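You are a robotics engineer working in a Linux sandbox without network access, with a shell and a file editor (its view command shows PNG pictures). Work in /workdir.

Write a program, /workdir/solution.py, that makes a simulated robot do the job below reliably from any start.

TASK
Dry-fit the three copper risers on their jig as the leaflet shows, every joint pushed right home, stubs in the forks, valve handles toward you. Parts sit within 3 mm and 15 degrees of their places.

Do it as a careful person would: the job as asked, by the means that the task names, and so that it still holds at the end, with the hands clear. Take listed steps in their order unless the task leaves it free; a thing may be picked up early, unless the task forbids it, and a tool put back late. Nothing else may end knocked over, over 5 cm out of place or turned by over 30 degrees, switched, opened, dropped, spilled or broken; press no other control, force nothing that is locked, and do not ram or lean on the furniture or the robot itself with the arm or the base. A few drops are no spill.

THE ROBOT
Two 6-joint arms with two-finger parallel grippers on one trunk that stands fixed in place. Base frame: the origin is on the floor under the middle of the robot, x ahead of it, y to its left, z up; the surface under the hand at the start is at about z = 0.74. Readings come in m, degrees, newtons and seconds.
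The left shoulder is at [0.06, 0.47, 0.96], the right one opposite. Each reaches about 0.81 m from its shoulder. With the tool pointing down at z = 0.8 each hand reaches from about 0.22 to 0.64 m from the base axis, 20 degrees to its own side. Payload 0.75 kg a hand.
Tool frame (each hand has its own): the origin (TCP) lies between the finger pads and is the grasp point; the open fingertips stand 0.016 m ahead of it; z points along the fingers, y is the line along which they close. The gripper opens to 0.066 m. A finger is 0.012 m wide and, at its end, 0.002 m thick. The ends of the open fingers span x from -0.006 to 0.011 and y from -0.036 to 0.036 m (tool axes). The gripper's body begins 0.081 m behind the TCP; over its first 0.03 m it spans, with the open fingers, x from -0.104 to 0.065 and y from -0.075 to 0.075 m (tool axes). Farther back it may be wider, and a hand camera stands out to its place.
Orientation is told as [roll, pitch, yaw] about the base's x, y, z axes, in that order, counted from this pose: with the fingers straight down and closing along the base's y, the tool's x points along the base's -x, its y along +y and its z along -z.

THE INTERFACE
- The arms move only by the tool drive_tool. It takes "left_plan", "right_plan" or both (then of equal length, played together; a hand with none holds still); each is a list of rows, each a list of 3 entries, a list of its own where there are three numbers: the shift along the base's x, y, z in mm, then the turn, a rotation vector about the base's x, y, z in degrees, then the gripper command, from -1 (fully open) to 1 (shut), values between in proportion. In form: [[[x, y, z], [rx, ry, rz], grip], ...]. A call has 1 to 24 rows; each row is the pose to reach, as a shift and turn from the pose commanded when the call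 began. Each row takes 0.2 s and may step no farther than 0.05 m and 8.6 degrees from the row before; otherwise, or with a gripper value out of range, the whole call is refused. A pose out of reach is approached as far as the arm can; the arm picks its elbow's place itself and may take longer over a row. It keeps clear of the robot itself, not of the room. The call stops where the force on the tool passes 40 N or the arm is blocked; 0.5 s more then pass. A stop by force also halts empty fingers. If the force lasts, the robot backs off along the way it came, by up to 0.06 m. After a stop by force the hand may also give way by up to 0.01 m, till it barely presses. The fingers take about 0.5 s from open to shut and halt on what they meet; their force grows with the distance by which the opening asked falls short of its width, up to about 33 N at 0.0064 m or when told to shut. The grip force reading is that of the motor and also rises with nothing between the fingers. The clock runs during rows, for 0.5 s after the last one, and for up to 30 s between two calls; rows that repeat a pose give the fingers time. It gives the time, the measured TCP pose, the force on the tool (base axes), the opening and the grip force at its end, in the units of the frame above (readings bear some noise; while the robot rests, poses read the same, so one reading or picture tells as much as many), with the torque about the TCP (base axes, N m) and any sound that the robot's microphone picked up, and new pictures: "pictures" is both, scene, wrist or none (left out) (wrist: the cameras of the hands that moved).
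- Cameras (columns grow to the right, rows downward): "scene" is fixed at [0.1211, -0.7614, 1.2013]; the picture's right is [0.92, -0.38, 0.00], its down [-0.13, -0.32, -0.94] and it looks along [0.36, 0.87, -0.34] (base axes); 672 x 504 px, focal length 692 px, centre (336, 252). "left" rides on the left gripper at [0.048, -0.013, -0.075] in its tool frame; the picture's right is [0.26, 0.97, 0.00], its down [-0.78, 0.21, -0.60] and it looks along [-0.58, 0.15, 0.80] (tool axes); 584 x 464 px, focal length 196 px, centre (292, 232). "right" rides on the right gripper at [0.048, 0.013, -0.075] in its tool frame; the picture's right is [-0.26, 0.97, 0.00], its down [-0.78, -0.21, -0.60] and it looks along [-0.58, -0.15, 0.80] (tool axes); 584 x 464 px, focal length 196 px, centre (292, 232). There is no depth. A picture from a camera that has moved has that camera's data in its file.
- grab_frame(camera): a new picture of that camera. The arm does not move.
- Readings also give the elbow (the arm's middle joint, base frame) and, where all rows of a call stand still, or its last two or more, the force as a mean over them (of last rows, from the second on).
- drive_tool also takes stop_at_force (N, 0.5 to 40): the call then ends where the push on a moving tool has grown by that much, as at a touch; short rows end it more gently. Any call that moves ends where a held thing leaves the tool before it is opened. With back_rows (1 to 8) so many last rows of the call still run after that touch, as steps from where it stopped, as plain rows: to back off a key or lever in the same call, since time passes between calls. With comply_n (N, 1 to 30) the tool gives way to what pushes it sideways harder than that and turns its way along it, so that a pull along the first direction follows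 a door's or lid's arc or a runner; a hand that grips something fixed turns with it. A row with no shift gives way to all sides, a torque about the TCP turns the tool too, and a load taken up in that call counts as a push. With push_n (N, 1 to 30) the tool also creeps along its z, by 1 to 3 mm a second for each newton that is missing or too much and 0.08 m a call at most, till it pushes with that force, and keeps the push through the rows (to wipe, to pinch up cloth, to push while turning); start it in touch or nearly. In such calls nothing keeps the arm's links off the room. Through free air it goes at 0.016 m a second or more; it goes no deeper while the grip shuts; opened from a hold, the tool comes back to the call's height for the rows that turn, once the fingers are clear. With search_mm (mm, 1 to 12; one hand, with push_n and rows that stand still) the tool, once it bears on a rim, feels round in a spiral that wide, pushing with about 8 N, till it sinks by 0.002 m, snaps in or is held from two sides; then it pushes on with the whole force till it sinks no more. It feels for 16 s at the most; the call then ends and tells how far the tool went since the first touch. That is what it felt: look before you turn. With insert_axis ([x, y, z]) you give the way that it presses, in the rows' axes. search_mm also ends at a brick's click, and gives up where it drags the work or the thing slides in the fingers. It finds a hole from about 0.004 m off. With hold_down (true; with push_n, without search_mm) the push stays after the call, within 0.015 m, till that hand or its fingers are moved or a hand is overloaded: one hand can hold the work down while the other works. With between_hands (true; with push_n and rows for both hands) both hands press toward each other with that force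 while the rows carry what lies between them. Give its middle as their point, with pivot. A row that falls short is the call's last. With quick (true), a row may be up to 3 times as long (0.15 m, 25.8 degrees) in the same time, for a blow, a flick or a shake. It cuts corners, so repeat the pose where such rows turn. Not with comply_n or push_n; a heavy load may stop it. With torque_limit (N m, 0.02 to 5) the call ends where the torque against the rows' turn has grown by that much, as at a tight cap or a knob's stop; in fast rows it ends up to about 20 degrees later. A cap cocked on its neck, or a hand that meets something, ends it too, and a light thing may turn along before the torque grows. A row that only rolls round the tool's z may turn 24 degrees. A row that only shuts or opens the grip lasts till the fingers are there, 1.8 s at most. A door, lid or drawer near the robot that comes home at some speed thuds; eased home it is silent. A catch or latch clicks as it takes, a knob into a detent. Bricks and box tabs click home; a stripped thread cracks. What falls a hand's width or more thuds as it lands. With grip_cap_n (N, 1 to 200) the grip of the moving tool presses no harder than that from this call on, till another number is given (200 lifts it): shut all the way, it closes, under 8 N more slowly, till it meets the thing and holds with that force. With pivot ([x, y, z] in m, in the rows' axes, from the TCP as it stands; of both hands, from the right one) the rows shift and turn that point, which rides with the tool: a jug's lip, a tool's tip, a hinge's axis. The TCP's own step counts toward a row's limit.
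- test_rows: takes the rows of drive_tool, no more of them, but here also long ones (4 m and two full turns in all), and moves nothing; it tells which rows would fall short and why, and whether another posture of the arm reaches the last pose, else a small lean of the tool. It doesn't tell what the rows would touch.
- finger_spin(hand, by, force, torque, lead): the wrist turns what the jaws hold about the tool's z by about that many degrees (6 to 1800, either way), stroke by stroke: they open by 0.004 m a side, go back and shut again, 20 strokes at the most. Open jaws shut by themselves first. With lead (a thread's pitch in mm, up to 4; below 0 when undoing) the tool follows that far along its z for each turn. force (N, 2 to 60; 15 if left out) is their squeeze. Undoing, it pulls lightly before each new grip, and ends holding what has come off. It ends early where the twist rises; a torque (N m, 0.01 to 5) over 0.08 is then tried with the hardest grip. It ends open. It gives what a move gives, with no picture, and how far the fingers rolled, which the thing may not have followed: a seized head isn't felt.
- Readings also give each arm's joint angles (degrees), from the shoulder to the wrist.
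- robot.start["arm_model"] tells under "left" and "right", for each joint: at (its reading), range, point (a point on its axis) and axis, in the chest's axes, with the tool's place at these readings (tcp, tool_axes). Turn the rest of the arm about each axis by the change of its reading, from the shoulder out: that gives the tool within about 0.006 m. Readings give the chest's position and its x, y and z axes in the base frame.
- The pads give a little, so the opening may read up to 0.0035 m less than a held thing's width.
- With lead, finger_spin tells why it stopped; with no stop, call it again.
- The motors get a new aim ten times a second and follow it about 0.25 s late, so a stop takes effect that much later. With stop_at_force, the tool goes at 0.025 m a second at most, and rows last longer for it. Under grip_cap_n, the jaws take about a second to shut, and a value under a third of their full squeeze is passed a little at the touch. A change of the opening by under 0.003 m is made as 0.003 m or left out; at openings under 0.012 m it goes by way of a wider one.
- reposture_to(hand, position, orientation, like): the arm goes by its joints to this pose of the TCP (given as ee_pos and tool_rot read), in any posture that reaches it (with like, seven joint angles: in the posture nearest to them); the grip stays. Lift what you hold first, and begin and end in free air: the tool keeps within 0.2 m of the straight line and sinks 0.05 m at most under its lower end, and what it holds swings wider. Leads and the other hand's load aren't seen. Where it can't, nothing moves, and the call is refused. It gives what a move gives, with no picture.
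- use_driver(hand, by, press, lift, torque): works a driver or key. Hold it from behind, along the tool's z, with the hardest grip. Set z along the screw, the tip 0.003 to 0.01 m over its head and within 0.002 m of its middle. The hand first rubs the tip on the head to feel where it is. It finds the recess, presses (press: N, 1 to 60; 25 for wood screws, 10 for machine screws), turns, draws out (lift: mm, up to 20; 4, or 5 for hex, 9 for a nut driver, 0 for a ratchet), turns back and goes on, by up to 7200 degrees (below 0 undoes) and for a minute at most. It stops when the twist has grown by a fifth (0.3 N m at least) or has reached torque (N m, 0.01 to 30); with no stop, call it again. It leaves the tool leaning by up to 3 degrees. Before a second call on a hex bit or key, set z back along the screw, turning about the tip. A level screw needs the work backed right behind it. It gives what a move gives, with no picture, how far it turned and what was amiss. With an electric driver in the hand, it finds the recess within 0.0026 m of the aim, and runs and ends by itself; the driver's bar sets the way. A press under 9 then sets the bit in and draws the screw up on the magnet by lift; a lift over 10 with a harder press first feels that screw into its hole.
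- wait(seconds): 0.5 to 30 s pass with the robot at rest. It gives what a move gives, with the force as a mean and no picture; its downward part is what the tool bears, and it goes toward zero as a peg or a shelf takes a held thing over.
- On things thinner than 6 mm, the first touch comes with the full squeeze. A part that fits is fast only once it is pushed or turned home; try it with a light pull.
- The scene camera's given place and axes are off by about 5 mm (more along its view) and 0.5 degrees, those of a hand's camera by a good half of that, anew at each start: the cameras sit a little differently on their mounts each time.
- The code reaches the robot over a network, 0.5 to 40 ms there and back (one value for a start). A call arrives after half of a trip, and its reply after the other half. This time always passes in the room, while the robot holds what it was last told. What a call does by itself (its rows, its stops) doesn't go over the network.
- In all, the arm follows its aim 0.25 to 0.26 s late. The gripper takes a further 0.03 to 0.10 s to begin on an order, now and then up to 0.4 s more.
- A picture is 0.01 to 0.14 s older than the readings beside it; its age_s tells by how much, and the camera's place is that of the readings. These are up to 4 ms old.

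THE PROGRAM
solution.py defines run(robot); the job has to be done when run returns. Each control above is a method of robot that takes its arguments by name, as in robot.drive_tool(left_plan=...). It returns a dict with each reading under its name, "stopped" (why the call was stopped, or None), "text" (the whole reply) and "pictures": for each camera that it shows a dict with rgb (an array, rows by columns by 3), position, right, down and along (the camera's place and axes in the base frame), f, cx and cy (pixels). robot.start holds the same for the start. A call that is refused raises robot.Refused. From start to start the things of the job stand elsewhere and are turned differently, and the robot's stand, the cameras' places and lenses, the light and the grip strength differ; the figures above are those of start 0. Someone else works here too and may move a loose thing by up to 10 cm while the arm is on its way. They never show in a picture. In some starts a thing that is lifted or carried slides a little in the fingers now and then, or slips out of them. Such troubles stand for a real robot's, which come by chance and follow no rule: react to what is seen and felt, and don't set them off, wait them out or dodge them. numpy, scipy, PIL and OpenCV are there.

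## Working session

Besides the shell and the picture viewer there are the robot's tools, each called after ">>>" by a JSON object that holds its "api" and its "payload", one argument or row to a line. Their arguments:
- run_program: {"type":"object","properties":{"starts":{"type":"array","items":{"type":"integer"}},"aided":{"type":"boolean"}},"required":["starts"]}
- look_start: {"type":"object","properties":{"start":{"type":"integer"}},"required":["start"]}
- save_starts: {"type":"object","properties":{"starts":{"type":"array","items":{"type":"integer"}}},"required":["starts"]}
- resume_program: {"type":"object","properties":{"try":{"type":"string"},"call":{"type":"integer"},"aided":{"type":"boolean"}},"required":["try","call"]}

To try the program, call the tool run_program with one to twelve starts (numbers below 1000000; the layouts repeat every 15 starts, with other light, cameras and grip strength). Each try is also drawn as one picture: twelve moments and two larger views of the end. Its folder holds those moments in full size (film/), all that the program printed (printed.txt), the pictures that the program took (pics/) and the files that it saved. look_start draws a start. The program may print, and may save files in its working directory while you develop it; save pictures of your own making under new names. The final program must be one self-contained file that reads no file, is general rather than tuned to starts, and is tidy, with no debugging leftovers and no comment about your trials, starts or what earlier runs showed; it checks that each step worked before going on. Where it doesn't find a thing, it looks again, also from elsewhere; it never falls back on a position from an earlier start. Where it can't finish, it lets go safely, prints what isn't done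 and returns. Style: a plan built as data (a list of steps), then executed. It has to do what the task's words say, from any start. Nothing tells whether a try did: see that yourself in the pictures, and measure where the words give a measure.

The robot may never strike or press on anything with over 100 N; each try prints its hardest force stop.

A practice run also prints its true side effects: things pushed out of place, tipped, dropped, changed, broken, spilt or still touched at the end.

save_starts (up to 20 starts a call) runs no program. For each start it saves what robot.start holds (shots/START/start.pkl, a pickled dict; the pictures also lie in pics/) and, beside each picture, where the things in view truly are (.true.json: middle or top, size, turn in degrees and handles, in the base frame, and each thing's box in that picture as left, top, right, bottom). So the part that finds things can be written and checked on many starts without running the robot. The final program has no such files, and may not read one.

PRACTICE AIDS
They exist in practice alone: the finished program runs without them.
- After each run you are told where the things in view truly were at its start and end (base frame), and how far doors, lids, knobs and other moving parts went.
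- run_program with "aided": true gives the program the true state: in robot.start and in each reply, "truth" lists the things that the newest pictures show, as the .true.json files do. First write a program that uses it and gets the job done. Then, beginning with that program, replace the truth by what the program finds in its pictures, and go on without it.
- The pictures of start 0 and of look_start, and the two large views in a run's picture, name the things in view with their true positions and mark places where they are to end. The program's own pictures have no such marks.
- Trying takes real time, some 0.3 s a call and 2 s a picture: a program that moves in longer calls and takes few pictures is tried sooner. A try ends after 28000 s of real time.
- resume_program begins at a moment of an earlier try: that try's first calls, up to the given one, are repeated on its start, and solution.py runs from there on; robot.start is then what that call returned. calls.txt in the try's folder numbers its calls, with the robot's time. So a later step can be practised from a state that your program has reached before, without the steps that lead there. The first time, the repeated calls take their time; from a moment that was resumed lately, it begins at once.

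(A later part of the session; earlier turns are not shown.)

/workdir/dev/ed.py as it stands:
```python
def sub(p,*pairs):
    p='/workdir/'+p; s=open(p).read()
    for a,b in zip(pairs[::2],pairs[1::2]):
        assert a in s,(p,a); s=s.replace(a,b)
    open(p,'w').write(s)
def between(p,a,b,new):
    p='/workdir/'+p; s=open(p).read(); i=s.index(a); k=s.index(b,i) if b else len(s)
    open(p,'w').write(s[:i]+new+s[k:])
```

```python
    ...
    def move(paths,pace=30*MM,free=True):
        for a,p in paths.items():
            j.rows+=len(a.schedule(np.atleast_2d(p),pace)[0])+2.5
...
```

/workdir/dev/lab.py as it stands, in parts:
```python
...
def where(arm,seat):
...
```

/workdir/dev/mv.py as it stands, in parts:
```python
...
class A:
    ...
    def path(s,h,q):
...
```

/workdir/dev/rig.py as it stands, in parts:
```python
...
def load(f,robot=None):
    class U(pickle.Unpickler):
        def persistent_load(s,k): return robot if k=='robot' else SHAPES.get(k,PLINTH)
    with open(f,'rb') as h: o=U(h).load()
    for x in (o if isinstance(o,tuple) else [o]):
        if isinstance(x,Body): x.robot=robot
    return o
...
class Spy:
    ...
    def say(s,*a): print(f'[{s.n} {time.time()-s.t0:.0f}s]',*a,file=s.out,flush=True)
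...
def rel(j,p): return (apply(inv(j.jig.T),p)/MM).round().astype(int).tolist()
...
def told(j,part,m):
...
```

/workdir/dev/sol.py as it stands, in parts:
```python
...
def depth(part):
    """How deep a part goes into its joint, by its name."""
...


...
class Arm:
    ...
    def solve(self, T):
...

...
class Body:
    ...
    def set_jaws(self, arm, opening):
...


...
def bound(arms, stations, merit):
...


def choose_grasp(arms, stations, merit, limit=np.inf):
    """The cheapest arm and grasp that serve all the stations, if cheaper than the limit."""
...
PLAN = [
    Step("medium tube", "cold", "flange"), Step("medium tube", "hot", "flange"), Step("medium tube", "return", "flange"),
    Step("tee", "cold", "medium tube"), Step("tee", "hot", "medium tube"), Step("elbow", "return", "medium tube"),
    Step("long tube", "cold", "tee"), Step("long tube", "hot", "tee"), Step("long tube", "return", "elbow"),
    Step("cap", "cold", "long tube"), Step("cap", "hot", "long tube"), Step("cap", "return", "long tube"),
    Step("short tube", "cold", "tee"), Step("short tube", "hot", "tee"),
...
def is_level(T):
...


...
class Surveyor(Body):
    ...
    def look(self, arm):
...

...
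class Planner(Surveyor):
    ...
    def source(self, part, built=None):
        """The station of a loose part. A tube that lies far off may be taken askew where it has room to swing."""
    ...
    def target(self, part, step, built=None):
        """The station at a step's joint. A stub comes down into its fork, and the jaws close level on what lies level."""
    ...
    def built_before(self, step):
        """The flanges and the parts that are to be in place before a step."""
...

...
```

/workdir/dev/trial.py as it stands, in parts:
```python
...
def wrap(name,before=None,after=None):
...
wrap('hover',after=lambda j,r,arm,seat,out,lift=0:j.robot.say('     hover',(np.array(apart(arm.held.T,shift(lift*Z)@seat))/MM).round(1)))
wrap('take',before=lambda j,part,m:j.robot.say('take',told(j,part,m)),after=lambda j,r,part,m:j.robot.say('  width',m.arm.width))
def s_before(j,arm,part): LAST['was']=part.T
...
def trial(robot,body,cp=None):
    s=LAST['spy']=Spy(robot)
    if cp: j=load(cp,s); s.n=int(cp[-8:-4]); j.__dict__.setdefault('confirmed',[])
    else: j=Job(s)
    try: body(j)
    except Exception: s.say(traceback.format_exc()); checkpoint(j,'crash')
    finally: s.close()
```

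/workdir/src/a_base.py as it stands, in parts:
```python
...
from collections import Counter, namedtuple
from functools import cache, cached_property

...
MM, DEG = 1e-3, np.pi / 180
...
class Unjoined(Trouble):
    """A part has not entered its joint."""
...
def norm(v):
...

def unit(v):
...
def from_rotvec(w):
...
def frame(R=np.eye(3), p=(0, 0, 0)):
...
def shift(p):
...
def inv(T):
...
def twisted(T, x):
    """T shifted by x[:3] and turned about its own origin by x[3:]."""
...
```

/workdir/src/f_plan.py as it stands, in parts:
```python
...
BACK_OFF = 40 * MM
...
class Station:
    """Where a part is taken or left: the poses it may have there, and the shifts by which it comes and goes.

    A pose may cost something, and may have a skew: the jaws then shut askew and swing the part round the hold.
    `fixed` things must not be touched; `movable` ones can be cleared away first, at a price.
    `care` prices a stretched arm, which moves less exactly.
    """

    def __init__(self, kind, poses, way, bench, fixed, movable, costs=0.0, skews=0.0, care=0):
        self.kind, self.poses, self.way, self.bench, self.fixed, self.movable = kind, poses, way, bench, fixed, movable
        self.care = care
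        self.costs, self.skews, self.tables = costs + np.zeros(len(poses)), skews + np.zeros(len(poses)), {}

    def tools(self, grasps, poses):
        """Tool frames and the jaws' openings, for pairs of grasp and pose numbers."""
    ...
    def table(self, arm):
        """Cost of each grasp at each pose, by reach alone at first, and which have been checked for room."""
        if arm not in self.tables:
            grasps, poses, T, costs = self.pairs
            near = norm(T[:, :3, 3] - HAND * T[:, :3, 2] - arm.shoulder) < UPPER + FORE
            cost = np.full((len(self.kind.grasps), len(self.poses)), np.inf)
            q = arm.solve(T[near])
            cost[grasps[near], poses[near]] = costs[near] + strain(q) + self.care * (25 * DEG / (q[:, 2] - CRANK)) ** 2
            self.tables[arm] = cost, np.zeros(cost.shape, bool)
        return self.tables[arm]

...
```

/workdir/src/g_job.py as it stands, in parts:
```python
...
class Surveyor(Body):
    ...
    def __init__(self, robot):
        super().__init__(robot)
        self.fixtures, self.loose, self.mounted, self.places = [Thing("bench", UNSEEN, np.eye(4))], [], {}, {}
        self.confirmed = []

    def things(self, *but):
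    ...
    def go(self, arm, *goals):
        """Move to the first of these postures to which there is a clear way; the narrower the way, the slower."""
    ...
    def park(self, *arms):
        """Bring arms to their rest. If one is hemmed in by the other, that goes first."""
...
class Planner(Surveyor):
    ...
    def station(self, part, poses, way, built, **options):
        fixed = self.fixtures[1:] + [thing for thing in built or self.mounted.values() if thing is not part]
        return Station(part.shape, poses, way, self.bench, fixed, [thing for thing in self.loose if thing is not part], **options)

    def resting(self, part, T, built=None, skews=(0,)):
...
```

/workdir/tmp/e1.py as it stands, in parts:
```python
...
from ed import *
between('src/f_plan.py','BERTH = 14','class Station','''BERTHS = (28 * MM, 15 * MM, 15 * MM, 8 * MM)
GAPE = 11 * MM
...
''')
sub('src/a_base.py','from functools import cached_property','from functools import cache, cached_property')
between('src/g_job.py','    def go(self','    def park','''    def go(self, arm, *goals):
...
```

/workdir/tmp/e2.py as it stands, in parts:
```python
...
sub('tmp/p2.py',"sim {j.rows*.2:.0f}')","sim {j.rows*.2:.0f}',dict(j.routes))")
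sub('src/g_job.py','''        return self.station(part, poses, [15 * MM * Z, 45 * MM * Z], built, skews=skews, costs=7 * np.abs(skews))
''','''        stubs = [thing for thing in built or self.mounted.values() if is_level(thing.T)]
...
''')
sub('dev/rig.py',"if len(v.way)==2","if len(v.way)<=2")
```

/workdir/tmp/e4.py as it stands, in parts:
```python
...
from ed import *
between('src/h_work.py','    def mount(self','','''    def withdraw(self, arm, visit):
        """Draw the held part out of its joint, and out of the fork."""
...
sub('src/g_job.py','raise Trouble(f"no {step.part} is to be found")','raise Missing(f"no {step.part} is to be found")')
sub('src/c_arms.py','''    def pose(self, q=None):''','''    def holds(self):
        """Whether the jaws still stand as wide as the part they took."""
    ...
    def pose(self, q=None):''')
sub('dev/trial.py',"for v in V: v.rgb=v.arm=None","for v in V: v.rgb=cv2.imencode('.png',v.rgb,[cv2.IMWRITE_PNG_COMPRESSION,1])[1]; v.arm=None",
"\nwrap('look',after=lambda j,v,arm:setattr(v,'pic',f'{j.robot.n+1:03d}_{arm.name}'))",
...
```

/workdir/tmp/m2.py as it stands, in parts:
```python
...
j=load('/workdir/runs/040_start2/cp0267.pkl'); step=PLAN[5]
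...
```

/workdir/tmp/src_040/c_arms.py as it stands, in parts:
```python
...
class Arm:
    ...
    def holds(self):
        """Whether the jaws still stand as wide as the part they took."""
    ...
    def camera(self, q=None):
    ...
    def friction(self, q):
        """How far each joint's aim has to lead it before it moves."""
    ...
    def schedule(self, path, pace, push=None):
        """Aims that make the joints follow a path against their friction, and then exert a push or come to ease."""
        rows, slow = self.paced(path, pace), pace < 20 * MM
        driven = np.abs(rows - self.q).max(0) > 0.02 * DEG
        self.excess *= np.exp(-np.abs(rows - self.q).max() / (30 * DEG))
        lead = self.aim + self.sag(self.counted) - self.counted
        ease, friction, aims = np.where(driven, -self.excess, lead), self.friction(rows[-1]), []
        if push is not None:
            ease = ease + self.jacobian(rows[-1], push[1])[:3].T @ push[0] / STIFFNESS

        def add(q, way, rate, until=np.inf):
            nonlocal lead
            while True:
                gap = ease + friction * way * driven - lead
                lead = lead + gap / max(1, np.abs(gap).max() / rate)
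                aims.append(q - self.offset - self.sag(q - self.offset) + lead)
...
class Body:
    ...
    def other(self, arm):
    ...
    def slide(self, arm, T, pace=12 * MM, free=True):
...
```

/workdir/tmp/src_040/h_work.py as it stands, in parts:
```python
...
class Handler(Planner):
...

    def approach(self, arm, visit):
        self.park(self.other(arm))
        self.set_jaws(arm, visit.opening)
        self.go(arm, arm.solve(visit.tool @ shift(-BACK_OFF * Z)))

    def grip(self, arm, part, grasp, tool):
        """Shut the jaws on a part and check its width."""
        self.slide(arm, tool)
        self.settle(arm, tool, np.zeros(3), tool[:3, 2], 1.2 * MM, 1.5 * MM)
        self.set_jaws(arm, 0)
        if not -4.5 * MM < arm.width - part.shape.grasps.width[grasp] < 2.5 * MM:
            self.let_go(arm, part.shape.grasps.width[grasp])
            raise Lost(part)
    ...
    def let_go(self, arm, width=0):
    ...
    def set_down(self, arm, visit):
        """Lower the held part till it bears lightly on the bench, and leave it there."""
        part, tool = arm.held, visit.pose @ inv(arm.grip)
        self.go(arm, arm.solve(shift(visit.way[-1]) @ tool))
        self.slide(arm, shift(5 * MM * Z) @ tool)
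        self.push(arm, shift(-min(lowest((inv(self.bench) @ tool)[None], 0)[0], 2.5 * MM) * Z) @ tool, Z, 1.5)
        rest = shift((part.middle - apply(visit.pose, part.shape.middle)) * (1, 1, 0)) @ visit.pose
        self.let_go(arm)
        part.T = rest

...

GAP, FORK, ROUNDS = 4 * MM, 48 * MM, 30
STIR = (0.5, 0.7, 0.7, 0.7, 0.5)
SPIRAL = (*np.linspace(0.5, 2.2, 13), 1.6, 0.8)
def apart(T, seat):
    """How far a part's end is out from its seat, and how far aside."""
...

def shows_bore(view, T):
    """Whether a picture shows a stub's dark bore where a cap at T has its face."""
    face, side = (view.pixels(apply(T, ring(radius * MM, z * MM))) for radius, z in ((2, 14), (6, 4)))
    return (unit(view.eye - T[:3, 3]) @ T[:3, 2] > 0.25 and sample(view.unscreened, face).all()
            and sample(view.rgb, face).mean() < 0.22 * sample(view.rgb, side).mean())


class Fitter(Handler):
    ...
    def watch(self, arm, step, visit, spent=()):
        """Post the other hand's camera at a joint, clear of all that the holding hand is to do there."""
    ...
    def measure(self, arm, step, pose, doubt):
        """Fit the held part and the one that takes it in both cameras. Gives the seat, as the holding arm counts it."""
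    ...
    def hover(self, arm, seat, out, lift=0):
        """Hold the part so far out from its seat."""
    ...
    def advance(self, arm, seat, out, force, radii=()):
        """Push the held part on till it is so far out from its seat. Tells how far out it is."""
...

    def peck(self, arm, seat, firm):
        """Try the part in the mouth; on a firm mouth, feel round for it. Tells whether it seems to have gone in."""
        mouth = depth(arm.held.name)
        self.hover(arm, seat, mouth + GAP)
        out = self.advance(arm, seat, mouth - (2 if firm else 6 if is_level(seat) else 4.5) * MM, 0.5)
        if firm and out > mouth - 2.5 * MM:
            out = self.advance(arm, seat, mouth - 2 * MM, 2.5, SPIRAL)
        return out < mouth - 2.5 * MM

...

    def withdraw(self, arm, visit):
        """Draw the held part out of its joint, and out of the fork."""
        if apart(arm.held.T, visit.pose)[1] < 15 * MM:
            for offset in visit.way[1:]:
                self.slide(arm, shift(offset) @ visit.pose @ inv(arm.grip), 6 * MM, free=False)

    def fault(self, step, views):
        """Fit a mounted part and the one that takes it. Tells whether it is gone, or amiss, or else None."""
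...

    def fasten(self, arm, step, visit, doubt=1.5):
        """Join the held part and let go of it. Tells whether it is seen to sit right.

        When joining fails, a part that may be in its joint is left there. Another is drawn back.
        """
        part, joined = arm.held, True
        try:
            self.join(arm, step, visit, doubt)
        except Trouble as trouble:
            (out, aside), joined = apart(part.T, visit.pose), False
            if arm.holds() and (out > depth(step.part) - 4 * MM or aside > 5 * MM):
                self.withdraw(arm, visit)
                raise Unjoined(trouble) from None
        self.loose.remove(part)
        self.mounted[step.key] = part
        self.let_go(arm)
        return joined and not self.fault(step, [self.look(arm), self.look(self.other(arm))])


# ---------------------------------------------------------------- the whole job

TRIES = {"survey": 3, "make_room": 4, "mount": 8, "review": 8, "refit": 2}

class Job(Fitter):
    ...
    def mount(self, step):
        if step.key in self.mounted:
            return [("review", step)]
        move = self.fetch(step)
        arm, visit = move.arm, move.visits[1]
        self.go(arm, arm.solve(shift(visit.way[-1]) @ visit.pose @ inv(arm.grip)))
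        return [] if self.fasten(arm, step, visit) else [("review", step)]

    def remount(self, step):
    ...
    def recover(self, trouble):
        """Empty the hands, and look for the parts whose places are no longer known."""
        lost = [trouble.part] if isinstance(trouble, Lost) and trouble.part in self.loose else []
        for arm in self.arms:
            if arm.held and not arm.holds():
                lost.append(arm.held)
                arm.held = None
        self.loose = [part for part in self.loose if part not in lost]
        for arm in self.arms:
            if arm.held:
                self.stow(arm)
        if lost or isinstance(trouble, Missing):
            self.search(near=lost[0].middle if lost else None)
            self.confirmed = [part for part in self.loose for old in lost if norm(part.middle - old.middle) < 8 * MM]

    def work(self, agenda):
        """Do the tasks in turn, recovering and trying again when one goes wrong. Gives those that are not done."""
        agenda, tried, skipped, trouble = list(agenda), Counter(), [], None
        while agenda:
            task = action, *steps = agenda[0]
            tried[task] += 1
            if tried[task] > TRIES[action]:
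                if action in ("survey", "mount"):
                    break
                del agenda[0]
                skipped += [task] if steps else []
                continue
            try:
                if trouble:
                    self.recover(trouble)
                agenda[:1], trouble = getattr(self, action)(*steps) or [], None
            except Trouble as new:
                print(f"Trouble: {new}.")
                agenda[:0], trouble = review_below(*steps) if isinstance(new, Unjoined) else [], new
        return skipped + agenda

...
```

```bash
cd /workdir && cat > tmp/e41.py <<'EOF'
import sys; sys.path.insert(0,'dev')
from ed import *
sub('src/c_arms.py',
'''        ease, friction, aims = np.where(driven, -self.excess, lead), self.friction(rows[-1]), []
''','''        friction, aims = self.friction(rows[-1]), []
        ease = ~driven * np.clip(lead + self.excess, -friction - 0.1 * DEG, friction + 0.1 * DEG) - self.excess
''')
sub('src/h_work.py',
'''GAP, FORK, ROUNDS = 4 * MM, 48 * MM, 30
''','''GAP, FORK, ROUNDS = 4 * MM, 48 * MM, 45
ROCKING = ((0, 0), (2.5, 1), (-2.5, -1), (0, 2), (2.5, -2), (-2.5, 2), (0, -2), (2.5, 1), (-2.5, -1))
LEAN, DROOP = 1.0, 1.0
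''',
'''def shows_bore(view, T):''','''def across(T):
    """The level direction across a level part: a turn about it lifts the part's outer end."""
    return unit(np.cross(T[:3, 2], Z))


def shows_bore(view, T):''')
between('src/h_work.py','    def peck(self','    def withdraw(','''    def peck(self, arm, seat, place, firm):
        """Try the part in the mouth; on a firm mouth, feel round for it. Tells whether it seems to have gone in."""
        mouth = depth(arm.held.name)
        plunge = max(6 * MM - apart(place, seat)[0], 3.5 * MM) if is_level(seat) else (2 if firm else 4.5) * MM
        self.hover(arm, seat, mouth + GAP)
        out = self.advance(arm, seat, mouth - min(plunge, 6 * MM), 0.5)
        if firm and out > mouth - 2.5 * MM:
            out = self.advance(arm, seat, mouth - 2 * MM, 2.5, SPIRAL)
        return out < mouth - 2.5 * MM

    def press_down(self, arm, seat, place):
        """Push an entered part, and all under it, to the bottom of their sockets; then hold it at ease."""
        seat = seat @ shift(min(apart(place, seat)[0] + MM, 0) * Z)
        if self.advance(arm, seat, MM, 2, STIR) < 6 * MM:
            self.advance(arm, seat, -0.5 * MM, 5, STIR)
        self.slide(arm, seat @ shift(apart(arm.held.T, seat)[0] * Z) @ inv(arm.grip), 4 * MM, free=False)

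    def press_in(self, arm, place):
        """Rock an entered stub or cap in by short steps till the riser, leaning back, yields no more; then right the riser."""
        side, pitch = across(place), 0.5 if arm.held.name == "cap" else 3
        out, drift, stalls = apart(arm.held.T, place)[0], 0, 0
        for yaw, nod in ROCKING:
            line = twisted(place, np.r_[-drift * side, (yaw * Z + (pitch + nod) * side) * DEG])
            self.advance(arm, line, out - 3.5 * MM, 2.5, STIR)
            before, out = out, apart(arm.held.T, place)[0]
            drift = np.clip(drift + 0.5 * (arm.held.T - place)[:3, 3] @ side, -3 * MM, 3 * MM)
            stalls = (stalls + 1) * (before - out < 0.8 * MM)
            if out < -6 * MM or stalls > 2 * (out > -3.5 * MM):
                break
        self.lay(arm, place, max(out + 4 * MM, 0))

    def lay(self, arm, place, out=0):
        """Hold a stub or cap as it is to lie, in the fork, so far out from its place."""
        fork = place[:3, 3] - place[:3, 2] * (place[:3, 2] @ (place - arm.bias @ self.jig.T)[:3, 3] - FORK)
        rest = frame(from_rotvec(-DROOP * DEG * across(place)), fork) @ shift(-fork) @ place @ shift((out - LEAN * MM) * Z)
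        for _ in range(3):
            self.slide(arm, rest @ inv(arm.grip), 3 * MM, free=False)
            if norm((arm.held.T - rest)[:3, 3]) < MM:
                return

    def join(self, arm, step, visit, doubt):
        """Measure and act by turns till the held part is pressed home. When that drags on, watch from elsewhere.

        Tells how the part was last seen: home, entered or outside.
        """
        mouth, level, state = depth(step.part), is_level(visit.pose), "outside"
        rest, skew, spent, stale, presses = None, np.zeros(3), [], np.inf, 0
        for left in reversed(range(ROUNDS)):
            with self.while_holding(arm):
                if stale > 6 and len(spent) < 5:
                    stale, doubt = 0, max(doubt, 1.5)
                    self.watch(arm, step, visit, spent)
                    spent.append(self.other(arm).camera()[:3, 3])
                seat = self.measure(arm, step, visit.pose, doubt)
                if seat is None:
                    doubt, stale = 3, stale + 4
                    continue
                (out, aside), place, doubt, stale = apart(arm.held.T, seat), arm.bias @ visit.pose, 1, stale + 1
                state = "entered" if out < mouth - 2.5 * MM and aside < 3.5 * MM else "outside"
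                if state == "entered" and presses and out < 1.5 * MM:
                    if level:
                        self.lay(arm, place)
                    return "home"
                if not left or state == "entered" and presses > 5:
                    break
                if state == "entered" and (presses != 2 or step.part != "long tube"):
                    presses, stale = presses + 1, stale - (not presses)
                    if level:
                        self.press_in(arm, place)
                    else:
                        self.press_down(arm, seat if rest is None else rest, place)
                elif out < mouth + MM:
                    miss = np.cross(np.cross(seat[:3, 2], (arm.held.T - seat)[:3, 3]), seat[:3, 2]) * (1, 1, 0)
                    skew = np.clip(skew - 0.5 * miss * (aside < 2 * MM), -MM, MM)
                    self.hover(arm, seat if rest is None else rest, mouth + GAP)
                elif aside > 2.5 * MM or out > mouth + 2.5 * GAP:
                    if step.part == "long tube" and aside > 10 * MM:
                        self.hover(arm, seat, mouth + GAP, 17 * MM)
                    self.hover(arm, seat, mouth + GAP)
                else:
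                    rest, presses = seat, 0
                    any(self.peck(arm, shift(skew) @ seat, place, step.base == "flange") for _ in range(1 if level else 3))
        return state

    @contextmanager
    def while_holding(self, arm):
        """Go on after a trouble, so long as the hand still holds its part."""
        try:
            yield
        except Trouble as trouble:
            if not arm.holds():
                raise
            print(f"Trouble: {trouble}.")

''')
between('src/h_work.py','    def fasten(self','\n\n# ---------------------------------------------------------------- the whole job','''    def fasten(self, arm, step, visit, doubt=1.5):
        """Join the held part and let go of it. Tells whether it is seen to sit right.

        When joining fails, a part that may be in its joint is left there. Another is drawn back.
        """
        part, state = arm.held, None
        with suppress(Trouble):
            state = self.join(arm, step, visit, doubt)
            if state == "outside":
                self.withdraw(arm, visit)
                state = "withdrawn"
        if state == "withdrawn":
            raise Unjoined(f"the {step} does not go in")
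        self.loose.remove(part)
        self.mounted[step.key] = part
        self.let_go(arm)
        return state == "home" and not self.fault(step, [self.look(arm), self.look(self.other(arm))])
''')
sub('src/a_base.py','from functools import','from contextlib import contextmanager, suppress\nfrom functools import')
EOF
python3 tmp/e41.py && python3 build.py && cat dev/ghost.py tmp/p2.py
```

```text
from rig import *
def worldn(n):
    "a planner with the parts found in layout n"
    j0,V,P,T=load(f'/workdir/tmp/sv{n}.pkl'); w=load(f'/workdir/tmp/w{n}.pkl')
    j=Job.__new__(Job); j.arms=w.arms; j.left,j.right=w.arms; j.mounted={}; j.places={}; j.furnish(w.jig.T,P); j.loose=w.parts
    for a in j.arms: a.bias=np.eye(4); a.grasp=None; a.excess=np.zeros(6); a.__dict__.pop('friction',None)
    if n==1:
        k=KINDS['blue valve']; j.loose.append(Thing('blue valve',k,j.bench@frame(turn(2,1.),(-.264,.27,0))@k.rests[0]))
    return j
def ghostly(j):
    j.rows=0; j.posts=[]
    def move(paths,pace=30*MM,free=True):
        for a,p in paths.items():
            j.rows+=len(a.schedule(np.atleast_2d(p),pace)[0])+2.5
            a.counted=np.atleast_2d(p)[-1]-a.offset; a.aim=a.counted-a.sag(a.counted)
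            if a.held: a.held.T=a.pose()@a.grip
    def jaws(a,o): a.opening=o; a.width=o if o else j.w-.002
    grip=j.grip
    def g(arm,part,grasp,tool): j.w=part.shape.grasps.width[grasp]; grip(arm,part,grasp,tool); part.T=arm.pose()@arm.grip
    def join(arm,step,visit,doubt):
        t=time.process_time(); j.watch(arm,step,visit); o=j.other(arm); w=o.camera()[:3,3]-visit.pose[:3,3]; w0=arm.camera()[:3,3]-visit.pose[:3,3]
        print(f'      watch d{norm(w)/MM:.0f} axis{angle_between(w,visit.pose[:3,2])/DEG:.0f} own{angle_between(w,w0)/DEG:.0f} {time.process_time()-t:.1f}s')
        j.slide(arm,shift(visit.way[1])@visit.tool); j.slide(arm,visit.tool); j.posts.append((step,arm.name,arm.q,arm.grip,visit.pose)); print('      q',(arm.q/DEG).round())
    j.move=move; j.ease=lambda a:None; j.push=lambda a,T,*x:j.slide(a,T); j.set_jaws=jaws; j.look=lambda a:None; j.sights=lambda *a:True; j.grip=g; j.join=join; j.fault=lambda *a:None; j.confirmed=[]
    sol.fit=lambda *a,**k:None
    rt=sol.__dict__.setdefault('route0',sol.route); j.routes=Counter()
    def route(arm,goal,things,berth):
        t=time.process_time(); p=rt(arm,goal,things,berth); j.routes[round(berth/MM),p is not None]+=1; j.routes['t']+=time.process_time()-t; return p
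    sol.route=route
    take=j.take
    def tk(part,m): print('    take',told(j,part,m),flush=True); take(part,m)
    j.take=tk
import sys; sys.path.insert(0,'/workdir/dev')
from ghost import *
for n in map(int,sys.argv[1:]):
    j=worldn(n); ghostly(j); print('LAYOUT',n,j.jig.T[:2,3]); t0=t=time.process_time()
    j.make_room(); print(f'  room {time.process_time()-t:.1f}s')
    for step in PLAN:
        for k in range(3):
            t=time.process_time()
            try: j.mount(step); print('  ',step.riser,step.part,f'{time.process_time()-t:.1f}s',flush=True); break
            except Trouble as e:
                print('  TROUBLE',step,e,traceback.format_exc().count('\n'),[f.name for f in traceback.extract_tb(e.__traceback__)],flush=True)
                dump((j.arms,j.loose,j.mounted),f'/workdir/tmp/tr{n}.pkl')
                for a in j.arms:
                    if a.held: a.held.T=j.bench@shift((-.2,0,0))@a.held.shape.rests[0]; a.held=None
                    a.counted=PARK-a.offset
        else: j.mounted[step.key]=Thing(step.part,KINDS[step.part],j.places[step.key])
    pickle.dump(j.posts,open(f'/workdir/tmp/posts{n}.pkl','wb')); print('DONE',n,f'cpu {time.process_time()-t0:.0f} sim {j.rows*.2:.0f}',dict(j.routes))
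```

```bash
cd /workdir && cat > tmp/e42.py <<'EOF'
import sys; sys.path.insert(0,'dev')
from ed import *
sub('src/h_work.py',
'''        mouth, level, state = depth(step.part), is_level(visit.pose), "outside"
        rest, skew, spent, stale, presses = None, np.zeros(3), [], np.inf, 0
''','''        mouth, level, state = depth(step.part), is_level(visit.pose), progress(arm.held, visit.pose)
        rest, skew, spent, stale, presses, watches = None, np.zeros(3), [], np.inf, 0, 0
''',
'''                if stale > 6 and len(spent) < 5:
                    stale, doubt = 0, max(doubt, 1.5)
                    self.watch(arm, step, visit, spent)
                    spent.append(self.other(arm).camera()[:3, 3])
''','''                if stale > 6 and watches < 6:
                    watches, doubt = watches + 1, max(doubt, 1.5)
                    self.watch(arm, step, visit, spent)
                    spent, stale = spent[-1:] + [self.other(arm).camera()[:3, 3]], 0
''',
'''                state = "entered" if out < mouth - 2.5 * MM and aside < 3.5 * MM else "outside"
''','''                state = progress(arm.held, seat)
''',
'''def across(T):''','''def progress(part, seat):
    out, aside = apart(part.T, seat)
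    return "entered" if out < depth(part.name) - 2.5 * MM and aside < 3.5 * MM else "outside"


def across(T):''',
'''    def approach(self, arm, visit):
        self.park(self.other(arm))
        self.set_jaws(arm, visit.opening)
        self.go(arm, arm.solve(visit.tool @ shift(-BACK_OFF * Z)))
''','''    def approach(self, arm, visit):
        """Bring the open hand to where it starts in on a part."""
        self.park(self.other(arm))
        self.set_jaws(arm, visit.opening)
        self.errand = arm, visit.tool
        self.go(arm, arm.solve(visit.tool @ shift(-BACK_OFF * Z)))

    def bring(self, arm, visit):
        """Bring the held part to where its way in begins."""
        self.errand = arm, visit.tool
        self.go(arm, arm.solve(shift(visit.way[-1]) @ visit.pose @ inv(arm.grip)))
''',
'''        self.go(arm, arm.solve(shift(visit.way[-1]) @ tool))
''','''        self.bring(arm, visit)
''',
'''        arm, visit = move.arm, move.visits[1]
        self.go(arm, arm.solve(shift(visit.way[-1]) @ visit.pose @ inv(arm.grip)))
        return [] if self.fasten(arm, step, visit) else [("review", step)]
''','''        self.bring(move.arm, move.visits[1])
        return [] if self.fasten(move.arm, step, move.visits[1]) else [("review", step)]
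''',
'''        """Empty the hands, and look for the parts whose places are no longer known."""
''','''        """Note a snag, empty the hands, and look for the parts whose places are no longer known."""
        if isinstance(trouble, (NoWay, Unjoined)) and self.errand:
            self.snags.append(self.errand)
''',
'''                    self.recover(trouble)
''','''                    self.recover(trouble)
                self.errand = None
''')
sub('src/g_job.py','''        self.confirmed = []
''','''        self.confirmed, self.snags, self.errand = [], [], None
''',
'''        return Station(part.shape, poses, way, self.bench, fixed, [thing for thing in self.loose if thing is not part], **options)
''','''        movable = [thing for thing in self.loose if thing is not part]
        return Station(part.shape, poses, way, self.bench, fixed, movable, self.snags, **options)
''')
sub('src/f_plan.py','''    `care` prices a stretched arm, which moves less exactly.
''','''    `snags` are arms and tool frames that have led to trouble. `care` prices a stretched arm, which moves less exactly.
''','fixed, movable, costs=0.0','fixed, movable, snags, costs=0.0','self.care = care','self.snags, self.care = snags, care',
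'''            near = norm(''','''            for tool in (tool for owner, tool in self.snags if owner is arm):
                costs = costs + 4 * np.exp(-(((T - tool)[:, :3] / (0.7, 0.7, 0.7, 40 * MM)) ** 2).sum((1, 2)))
            near = norm(''')
sub('dev/ghost.py','j.confirmed=[]','j.confirmed=[]; j.snags=[]; j.errand=None','j.posts.append((step,arm.name,arm.q,arm.grip,visit.pose)); print(\'      q\',(arm.q/DEG).round())','j.posts.append((step,arm.name,arm.q,arm.grip,visit.pose)); print(\'      q\',(arm.q/DEG).round()); return "home"')
sub('tmp/p2.py',"                for a in j.arms:","                j.snags.append(j.errand)\n                for a in j.arms:")
sub('dev/trial.py',"j.__dict__.setdefault('confirmed',[])","j.__dict__.setdefault('confirmed',[]); j.__dict__.setdefault('snags',[]); j.errand=None",
"wrap('take',","wrap('lay',after=lambda j,r,arm,place,out=0:j.robot.say('     lay',((arm.held.T-place)[:3,3]/MM).round(1)))\nwrap('take',")
EOF
python3 tmp/e42.py && python3 build.py && cat tmp/m2.py; export OMP_NUM_THREADS=1; (timeout 500 python3 tmp/p2.py 1 > tmp/g1.txt 2>&1 &) ; timeout 300 python3 tmp/m2.py 2>&1 | tail -30
```

```text
import sys; sys.path.insert(0,'/workdir/dev')
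from rig import *
j=load('/workdir/runs/040_start2/cp0267.pkl'); step=PLAN[5]
part=[p for p in j.loose if p.name=='elbow'][0]; kind=part.shape
tg=j.target(part,step)
for arm in j.arms:
    m=choose_grasp([arm],[tg],kind.joining); print(arm.name,m and told(j,part,m))
    cost,checked=tg.table(arm)
    for k in range(0,len(cost),200): tg.check(arm,np.arange(k,min(k+200,len(cost))))
    tot=cost[:,0]+kind.joining
    flat=(kind.rests[0]@kind.grasps.tool)
    for g in np.argsort(tot)[:400:1]:
        if np.isfinite(tot[g]) and min(flat[g][2,2],(kind.rests[0]@kind.likenesses[1]@kind.grasps.tool[g])[2,2])<-0.25: print('  ',g,round(tot[g],1),(kind.grasps.middle[g]/MM).round(),tool(tg.poses[0]@kind.grasps.tool[g]),'flat',tool(flat[g]),'close',flat[g][2,1].round(2))
Traceback (most recent call last):
  File "/workdir/tmp/m2.py", line 5, in <module>
    tg=j.target(part,step)
  File "/workdir/dev/sol.py", line 1539, in target
    return self.station(part, poses, [-axis, 14 * axis, 28 * axis], built, care=4)
           ~~~~~~~~~~~~^^^^^^^^^^^^^^^^^^^^^^^^^^^^^^^^^^^^^^^^^^^^^^^^^^^^^^^^^^^
  File "/workdir/dev/sol.py", line 1506, in station
    return Station(part.shape, poses, way, self.bench, fixed, movable, self.snags, **options)
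                                                                       ^^^^^^^^^^
AttributeError: 'Job' object has no attribute 'snags'. Did you mean: 'stages'?
```

```bash
cd /workdir && python3 - <<'EOF'
import sys; sys.path.insert(0,'dev')
from ed import *
sub('dev/rig.py',"if isinstance(x,Body): x.robot=robot","if isinstance(x,Body): x.robot=robot; x.__dict__.setdefault('snags',[]); x.__dict__.setdefault('errand',None)")
EOF
export OMP_NUM_THREADS=1; timeout 300 python3 tmp/m2.py 2>&1 | tail -30; grep -n "elbow\|RECOVER" runs/040_start2/exp.txt | cut -c1-220 | head -30; grep -v "watch\| q " tmp/g1.txt | cut -c1-200 | tail
```

```text
   1930 18.9 [-22.   0.  28.] az19/t85/r76 flat az5/t109/r164 close 0.26
   2702 19.0 [-22.   0.  28.] az19/t90/r-90 flat az-0/t110/r-0 close -0.0
   1928 19.1 [-22.   0.  28.] az29/t83/r77 flat az8/t119/r163 close 0.26
   2600 19.2 [-22.   0.  28.] az17/t80/r-118 flat az10/t107/r-32 close -0.5
   2703 19.3 [-22.   0.  28.] az19/t90/r-90 flat az-0/t110/r-0 close -0.0
   2602 19.3 [-22.   0.  28.] az26/t76/r-116 flat az16/t116/r-34 close -0.5
   2655 19.3 [-22.   0.  28.] az38/t81/r-101 flat az12/t128/r-19 close -0.26
   2652 19.5 [-22.   0.  28.] az19/t85/r-104 flat az5/t109/r-16 close -0.26
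   1931 19.5 [-22.   0.  28.] az19/t85/r76 flat az5/t109/r164 close 0.26
   1925 19.5 [-22.   0.  28.] az48/t79/r80 flat az17/t138/r157 close 0.26
   1972 19.5 [-22.   0.  28.] az59/t90/r90 flat az-0/t150/r180 close 0.0
   1929 19.8 [-22.   0.  28.] az29/t83/r77 flat az8/t119/r163 close 0.26
   2546 20.0 [-22.   0.  28.] az22/t69/r-131 flat az22/t111/r-49 close -0.71
   2601 20.2 [-22.   0.  28.] az17/t80/r-118 flat az10/t107/r-32 close -0.5
   1927 20.5 [-22.   0.  28.] az38/t81/r79 flat az12/t128/r161 close 0.26
   1924 20.6 [-22.   0.  28.] az48/t79/r80 flat az17/t138/r157 close 0.26
   1980 20.7 [-22.   0.  28.] az19/t90/r90 flat az-0/t110/r180 close 0.0
   1975 20.7 [-22.   0.  28.] az49/t90/r90 flat az-0/t140/r180 close 0.0
   1978 20.8 [-22.   0.  28.] az29/t90/r90 flat az-0/t120/r180 close 0.0
   1926 20.8 [-22.   0.  28.] az38/t81/r79 flat az12/t128/r161 close 0.26
   1979 20.9 [-22.   0.  28.] az29/t90/r90 flat az-0/t120/r180 close 0.0
   1981 21.3 [-22.   0.  28.] az19/t90/r90 flat az-0/t110/r180 close 0.0
   1971 21.6 [-22.   0.  28.] az59/t90/r90 flat az-0/t150/r180 close 0.0
   1974 21.9 [-22.   0.  28.] az49/t90/r90 flat az-0/t140/r180 close 0.0
   2031 22.6 [-22.   0.  28.] az19/t95/r104 flat az-5/t109/r-164 close -0.26
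   2032 23.1 [-22.   0.  28.] az19/t95/r104 flat az-5/t109/r-164 close -0.26
   2754 27.0 [-22.   0.  28.] az29/t97/r-77 flat az-8/t119/r17 close 0.26
   2755 27.3 [-22.   0.  28.] az29/t97/r-77 flat az-8/t119/r17 close 0.26
   2029 31.0 [-22.   0.  28.] az29/t97/r103 flat az-8/t119/r-163 close -0.26
   2030 31.5 [-22.   0.  28.] az29/t97/r103 flat az-8/t119/r-163 close -0.26
93:[267 727s] take elbow@[-211, 18] L c21.0 hold[-22, 0, 28] d12 az28/t0/r-68 > az103/t0/r-66 STAGE[-250, -20, -10]
97:[283 776s] take elbow@[-250, -21] L c21.0 hold[-22, 0, 28] d12 az103/t0/r-66 > az103/t0/r-66 STAGE[-250, -20, -10]
99:[286 779s] RECOVER a elbow is not where it was ['work', 'mount', 'fetch', 'carry', 'take']
100:[340 950s] search done, missing ['elbow'] ['cap[450, 88, 745]', 'shor[436, 173, 761]', 'shor[476, 160, 760]', 'cap[381, 336, 747]', 'cap[336, -36, 745]', 'long[665, -122, 746]', 'blue[348, 175, 764]', 'long[453, -87,
101:[340 950s] == recovered, missing ['elbow'] clock 817 cpu 136 mem 433
102:[340 950s] RECOVER no elbow is to be found ['work', 'mount', 'fetch', 'next_move']
103:[406 1142s] search done, missing ['elbow'] ['cap[450, 88, 745]', 'shor[436, 173, 761]', 'shor[476, 160, 760]', 'cap[381, 336, 747]', 'cap[336, -36, 745]', 'long[665, -122, 746]', 'blue[348, 175, 764]', 'long[453, -87
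104:[406 1142s] == recovered, missing ['elbow'] clock 1002 cpu 164 mem 433
105:[406 1142s] RECOVER no elbow is to be found ['work', 'mount', 'fetch', 'next_move']
108:[430 1201s] take elbow@[-216, -10] L c21.0 hold[-22, 0, 28] d12 az140/t0/r-173 > az103/t0/r-126 STAGE[-250, 170, -10]
112:[443 1228s] take elbow@[-251, 171] L c21.0 hold[-22, 0, 28] d12 az103/t0/r-126 > az103/t0/r-126 STAGE[-250, 170, -10]
114:[446 1231s] RECOVER a elbow is not where it was ['work', 'mount', 'fetch', 'carry', 'take']
115:[497 1348s] search done, missing ['elbow'] ['cap[450, 88, 745]', 'shor[436, 173, 761]', 'shor[476, 160, 760]', 'cap[381, 336, 747]', 'cap[336, -36, 745]', 'long[665, -122, 746]', 'blue[348, 175, 764]', 'long[453, -87
116:[497 1348s] == recovered, missing ['elbow'] clock 1237 cpu 196 mem 433
117:[497 1348s] RECOVER no elbow is to be found ['work', 'mount', 'fetch', 'next_move']
120:[543 1466s] take elbow@[-256, 176] L c21.0 hold[-22, 0, 28] d12 az74/t0/r-175 > az103/t0/r-126 STAGE[-250, 170, -10]
124:[555 1486s] take elbow@[-250, 170] L c21.0 hold[-22, 0, 28] d12 az103/t0/r-126 > az103/t0/r-126 STAGE[-250, 170, -10]
126:[558 1489s] RECOVER a elbow is not where it was ['work', 'mount', 'fetch', 'carry', 'take']
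129:[567 1508s] take elbow@[-253, 168] L c21.0 hold[-22, 0, 28] d12 az109/t0/r-135 > az103/t0/r-126 STAGE[-250, 170, -10]
133:[580 1533s] take elbow@[-250, 170] L c21.0 hold[-22, 0, 28] d12 az103/t0/r-126 > az103/t0/r-126 STAGE[-250, 170, -10]
137:[593 1555s] take elbow@[-250, 170] L c21.0 hold[-22, 0, 28] d12 az103/t0/r-126 > az103/t0/r-126 STAGE[-250, 170, -10]
141:[606 1578s] take elbow@[-250, 170] L c21.0 hold[-22, 0, 28] d12 az103/t0/r-126 > az103/t0/r-126 STAGE[-250, 170, -10]
145:[618 1600s] take elbow@[-250, 170] L c21.0 hold[-22, 0, 28] d12 az103/t0/r-126 > az103/t0/r-126 STAGE[-250, 170, -10]
149:[630 1619s] take elbow@[-251, 170] L c21.0 hold[-22, 0, 28] d12 az103/t0/r-126 > az103/t0/r-126 STAGE[-250, 170, -10]
153:[642 1640s] take elbow@[-250, 170] L c21.0 hold[-22, 0, 28] d12 az103/t0/r-126 > az103/t0/r-126 STAGE[-250, 170, -10]
157:[654 1661s] take elbow@[-251, 170] L c21.0 hold[-22, 0, 28] d12 az103/t0/r-126 > az103/t0/r-126 STAGE[-250, 170, -10]
161:[666 1682s] RECOVER the elbow does not come to hand ['work', 'mount', 'fetch']
163:[666 1683s] take elbow@[-250, 169] L c21.0 hold[-22, 0, 28] d12 az103/t0/r-126 > az103/t0/r-126 STAGE[-250, 170, -10]
167:[679 1705s] take elbow@[-251, 170] L c21.0 hold[-22, 0, 28] d12 az103/t0/r-126 > az103/t0/r-126 STAGE[-250, 170, -10]
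171:[691 1725s] take elbow@[-249, 170] L c21.0 hold[-22, 0, 28] d12 az103/t0/r-126 > az103/t0/r-126 STAGE[-250, 170, -10]
LAYOUT 1 [0.54 0.1 ]
    take cap@[59, -20] L c12.8 hold[0, 0, 11] d12 az-40/t20/r-0 > az-70/t20/r-1 STAGE[-220, -200, -11]
```

```bash
cd /workdir && export OMP_NUM_THREADS=1; timeout 300 python3 tmp/m2.py 2>&1 | head -24; cat > tmp/m3.py <<'EOF'
import sys; sys.path.insert(0,'/workdir/dev')
from rig import *
j=load('/workdir/runs/040_start2/cp0267.pkl'); step=PLAN[5]
part=[p for p in j.loose if p.name=='elbow'][0]; kind=part.shape
print(j.jig.T[:3,3])
built=j.built_before(step); tg=j.target(part,step,built); src=j.source(part)
stages=j.stages(part,built)
b=[bound(j.arms,[src,s],kind.carrying)+bound(j.arms,[s,tg],kind.joining) for s in stages]
for rank,i in enumerate(np.argsort(b)):
    s=stages[i]; t=time.time()
    m2=choose_grasp(j.arms,[s,tg],kind.joining); m1=choose_grasp(j.arms,[src,s],kind.carrying)
    print(rank,i,round(b[i],1),rel(j,s.poses[0][:3,3]),m1 and round(m1.cost,1),m2 and told(j,part,m2),round(time.time()-t,1))
EOF
timeout 400 python3 tmp/m3.py; grep -v "watch\| q " tmp/g1.txt | cut -c1-200 | tail -20
```

```text
left elbow@[-211, 18] L c7.9 hold[-22, 0, 28] d8 az-54/t35/r121
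   2161 7.9 [-22.   0.  28.] az-54/t35/r121 flat az67/t62/r-101 close -0.87
   2160 8.1 [-22.   0.  28.] az-54/t35/r121 flat az67/t62/r-101 close -0.87
   2162 8.3 [-22.   0.  28.] az-54/t35/r121 flat az67/t62/r-101 close -0.87
   2958 8.4 [-22.   0.  28.] az-41/t41/r-49 flat az56/t64/r74 close 0.87
   2957 8.6 [-22.   0.  28.] az-41/t41/r-49 flat az56/t64/r74 close 0.87
   2954 8.9 [-22.   0.  28.] az-54/t35/r-59 flat az67/t62/r79 close 0.87
   2956 9.1 [-22.   0.  28.] az-41/t41/r-49 flat az56/t64/r74 close 0.87
   2955 9.4 [-22.   0.  28.] az-54/t35/r-59 flat az67/t62/r79 close 0.87
   2159 9.5 [-22.   0.  28.] az-41/t41/r131 flat az56/t64/r-106 close -0.87
   2158 9.6 [-22.   0.  28.] az-41/t41/r131 flat az56/t64/r-106 close -0.87
   2953 9.7 [-22.   0.  28.] az-54/t35/r-59 flat az67/t62/r79 close 0.87
   2895 10.1 [-22.   0.  28.] az-51/t52/r-63 flat az51/t52/r63 close 0.71
   2157 10.3 [-22.   0.  28.] az-41/t41/r131 flat az56/t64/r-106 close -0.87
   2960 10.6 [-22.   0.  28.] az-31/t48/r-42 flat az46/t67/r70 close 0.87
   2893 10.7 [-22.   0.  28.] az-63/t48/r-71 flat az63/t48/r71 close 0.71
   2961 11.1 [-22.   0.  28.] az-31/t48/r-42 flat az46/t67/r70 close 0.87
   2894 11.4 [-22.   0.  28.] az-51/t52/r-63 flat az51/t52/r63 close 0.71
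   2959 12.2 [-22.   0.  28.] az-31/t48/r-42 flat az46/t67/r70 close 0.87
   2892 12.2 [-22.   0.  28.] az-63/t48/r-71 flat az63/t48/r71 close 0.71
   2962 13.2 [-22.   0.  28.] az-23/t56/r-37 flat az36/t71/r66 close 0.87
   2156 13.4 [-22.   0.  28.] az-31/t48/r138 flat az46/t67/r-110 close -0.87
   2965 13.4 [-22.   0.  28.] az-17/t64/r-33 flat az27/t76/r63 close 0.87
   2155 13.6 [-22.   0.  28.] az-31/t48/r138 flat az46/t67/r-110 close -0.87
[0.6  0.09 0.76]
0 49 9.0 [-233, 157, -10] 1.0 None 0.1
1 47 9.0 [-246, 149, -10] 1.0 None 0.0
2 37 9.0 [-247, 191, -10] 1.0 None 0.0
3 38 9.0 [-254, 191, -10] 1.0 None 0.0
4 39 9.0 [-261, 188, -10] 1.0 None 0.0
5 41 9.0 [-270, 177, -10] 1.0 None 0.0
6 44 9.0 [-266, 156, -10] 1.0 None 0.0
7 45 9.0 [-260, 151, -10] 1.0 None 0.0
8 46 9.0 [-253, 149, -10] 1.0 None 0.0
9 48 9.0 [-239, 152, -10] 1.0 None 0.0
10 31 9.0 [-233, -33, -10] 1.0 None 0.0
11 20 9.0 [-254, 1, -10] 1.0 None 0.0
12 19 9.0 [-247, 1, -10] 1.0 None 0.0
13 29 9.0 [-246, -41, -10] 1.0 elbow@[-211, 18] R c11.5 hold[-22, 0, 28] d12 az129/t20/r180 > az69/t90/r-90 0.1
14 18 9.0 [-240, -1, -10] 1.0 None 0.0
15 30 9.0 [-239, -38, -10] 1.0 None 0.0
16 43 9.0 [-270, 162, -10] 1.0 None 0.0
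17 40 9.0 [-267, 183, -10] 1.0 None 0.0
18 28 9.0 [-253, -41, -10] 1.0 elbow@[-211, 18] R c11.1 hold[-22, 0, 28] d12 az109/t20/r180 > az69/t90/r-90 0.0
19 42 9.0 [-271, 169, -10] 1.0 None 0.0
20 50 9.0 [-230, 163, -10] 1.0 None 0.0
21 35 9.0 [-234, -6, -10] 1.0 None 0.0
22 21 9.1 [-261, -2, -10] 1.0 None 0.0
23 36 9.1 [-240, 189, -10] 1.0 None 0.0
24 27 9.1 [-260, -39, -10] 1.0 elbow@[-211, 18] R c11.0 hold[-22, 0, 28] d12 az90/t20/r-180 > az69/t90/r-90 0.0
25 32 9.2 [-230, -27, -10] 1.0 None 0.0
26 22 9.2 [-267, -7, -10] 1.0 None 0.0
27 26 9.2 [-266, -34, -10] 1.0 elbow@[-211, 18] R c12.0 hold[-22, 0, 28] d12 az70/t20/r-180 > az69/t90/r-90 0.0
28 24 9.2 [-271, -21, -10] 1.0 elbow@[-211, 18] R c15.1 hold[-22, 0, 28] d12 az30/t20/r1 > az69/t90/r90 0.0
29 25 9.2 [-270, -28, -10] 1.0 elbow@[-211, 18] R c11.1 hold[-22, 0, 28] d12 az50/t20/r-179 > az69/t90/r-90 0.0
30 34 9.3 [-230, -12, -10] 1.0 None 0.0
31 23 9.3 [-270, -13, -10] 1.0 elbow@[-211, 18] R c15.4 hold[-22, 0, 28] d12 az10/t20/r1 > az69/t90/r90 0.0
32 51 9.4 [-229, 171, -10] 1.0 None 0.0
33 53 9.4 [-234, 184, -10] 1.0 None 0.0
34 14 9.5 [-200, -197, -10] 1.4 elbow@[-211, 18] R c11.1 hold[-22, 0, 28] d12 az-171/t20/r179 > az69/t90/r-90 0.1
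35 16 9.6 [-200, -182, -10] 1.6 elbow@[-211, 18] R c11.6 hold[-22, 0, 28] d12 az-131/t20/r179 > az69/t90/r-90 0.0
36 2 9.6 [-224, -169, -10] 10.4 elbow@[-211, 18] R c11.0 hold[-22, 0, 28] d12 az-50/t20/r-180 > az69/t90/r-90 0.1
37 3 9.7 [-231, -172, -10] 10.5 elbow@[-211, 18] R c11.0 hold[-22, 0, 28] d12 az-30/t20/r-180 > az69/t90/r-90 0.1
38 13 9.8 [-203, -203, -10] 1.7 elbow@[-211, 18] R c11.0 hold[-22, 0, 28] d12 az169/t20/r179 > az69/t90/r-90 0.0
39 1 9.9 [-217, -169, -10] 10.4 elbow@[-211, 18] R c11.0 hold[-22, 0, 28] d12 az-71/t20/r-180 > az69/t90/r-90 0.0
40 33 9.9 [-229, -19, -10] 1.0 None 0.0
41 15 10.0 [-199, -189, -10] 1.4 elbow@[-211, 18] R c11.2 hold[-22, 0, 28] d12 az-151/t20/r179 > az69/t90/r-90 0.0
42 4 10.2 [-237, -177, -10] 5.5 elbow@[-211, 18] R c11.4 hold[-22, 0, 28] d12 az-10/t20/r-179 > az69/t90/r-90 0.1
43 17 10.3 [-204, -176, -10] 2.0 elbow@[-211, 18] R c11.5 hold[-22, 0, 28] d12 az-111/t20/r180 > az69/t90/r-90 0.0
44 0 10.3 [-210, -171, -10] 10.8 elbow@[-211, 18] R c11.1 hold[-22, 0, 28] d12 az-91/t20/r180 > az69/t90/r-90 0.0
45 52 10.5 [-230, 178, -10] 1.0 None 0.0
46 12 10.9 [-209, -208, -10] 2.7 elbow@[-211, 18] R c11.1 hold[-22, 0, 28] d12 az149/t20/r180 > az69/t90/r-90 0.0
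47 5 13.3 [-240, -183, -10] 5.0 elbow@[-211, 18] R c13.7 hold[-22, 0, 28] d12 az10/t20/r-179 > az69/t90/r-90 0.0
48 11 13.4 [-216, -211, -10] 5.2 elbow@[-211, 18] R c11.0 hold[-22, 0, 28] d12 az129/t20/r180 > az69/t90/r-90 0.0
49 6 13.5 [-241, -191, -10] 5.0 elbow@[-211, 18] R c11.1 hold[-22, 0, 28] d12 az30/t20/r-179 > az69/t90/r-90 0.0
50 10 13.6 [-223, -211, -10] 5.4 elbow@[-211, 18] R c11.0 hold[-22, 0, 28] d12 az109/t20/r180 > az69/t90/r-90 0.0
51 7 18.2 [-240, -198, -10] 5.5 elbow@[-211, 18] R c15.3 hold[-22, 0, 28] d12 az50/t20/r1 > az69/t90/r90 0.0
52 8 inf [-236, -204, -10] None elbow@[-211, 18] R c11.1 hold[-22, 0, 28] d12 az70/t20/r-180 > az69/t90/r-90 0.0
53 9 inf [-230, -209, -10] None elbow@[-211, 18] R c11.0 hold[-22, 0, 28] d12 az90/t20/r-180 > az69/t90/r-90 0.0
LAYOUT 1 [0.54 0.1 ]
    take cap@[59, -20] L c12.8 hold[0, 0, 11] d12 az-40/t20/r-0 > az-70/t20/r-1 STAGE[-220, -200, -11]
```

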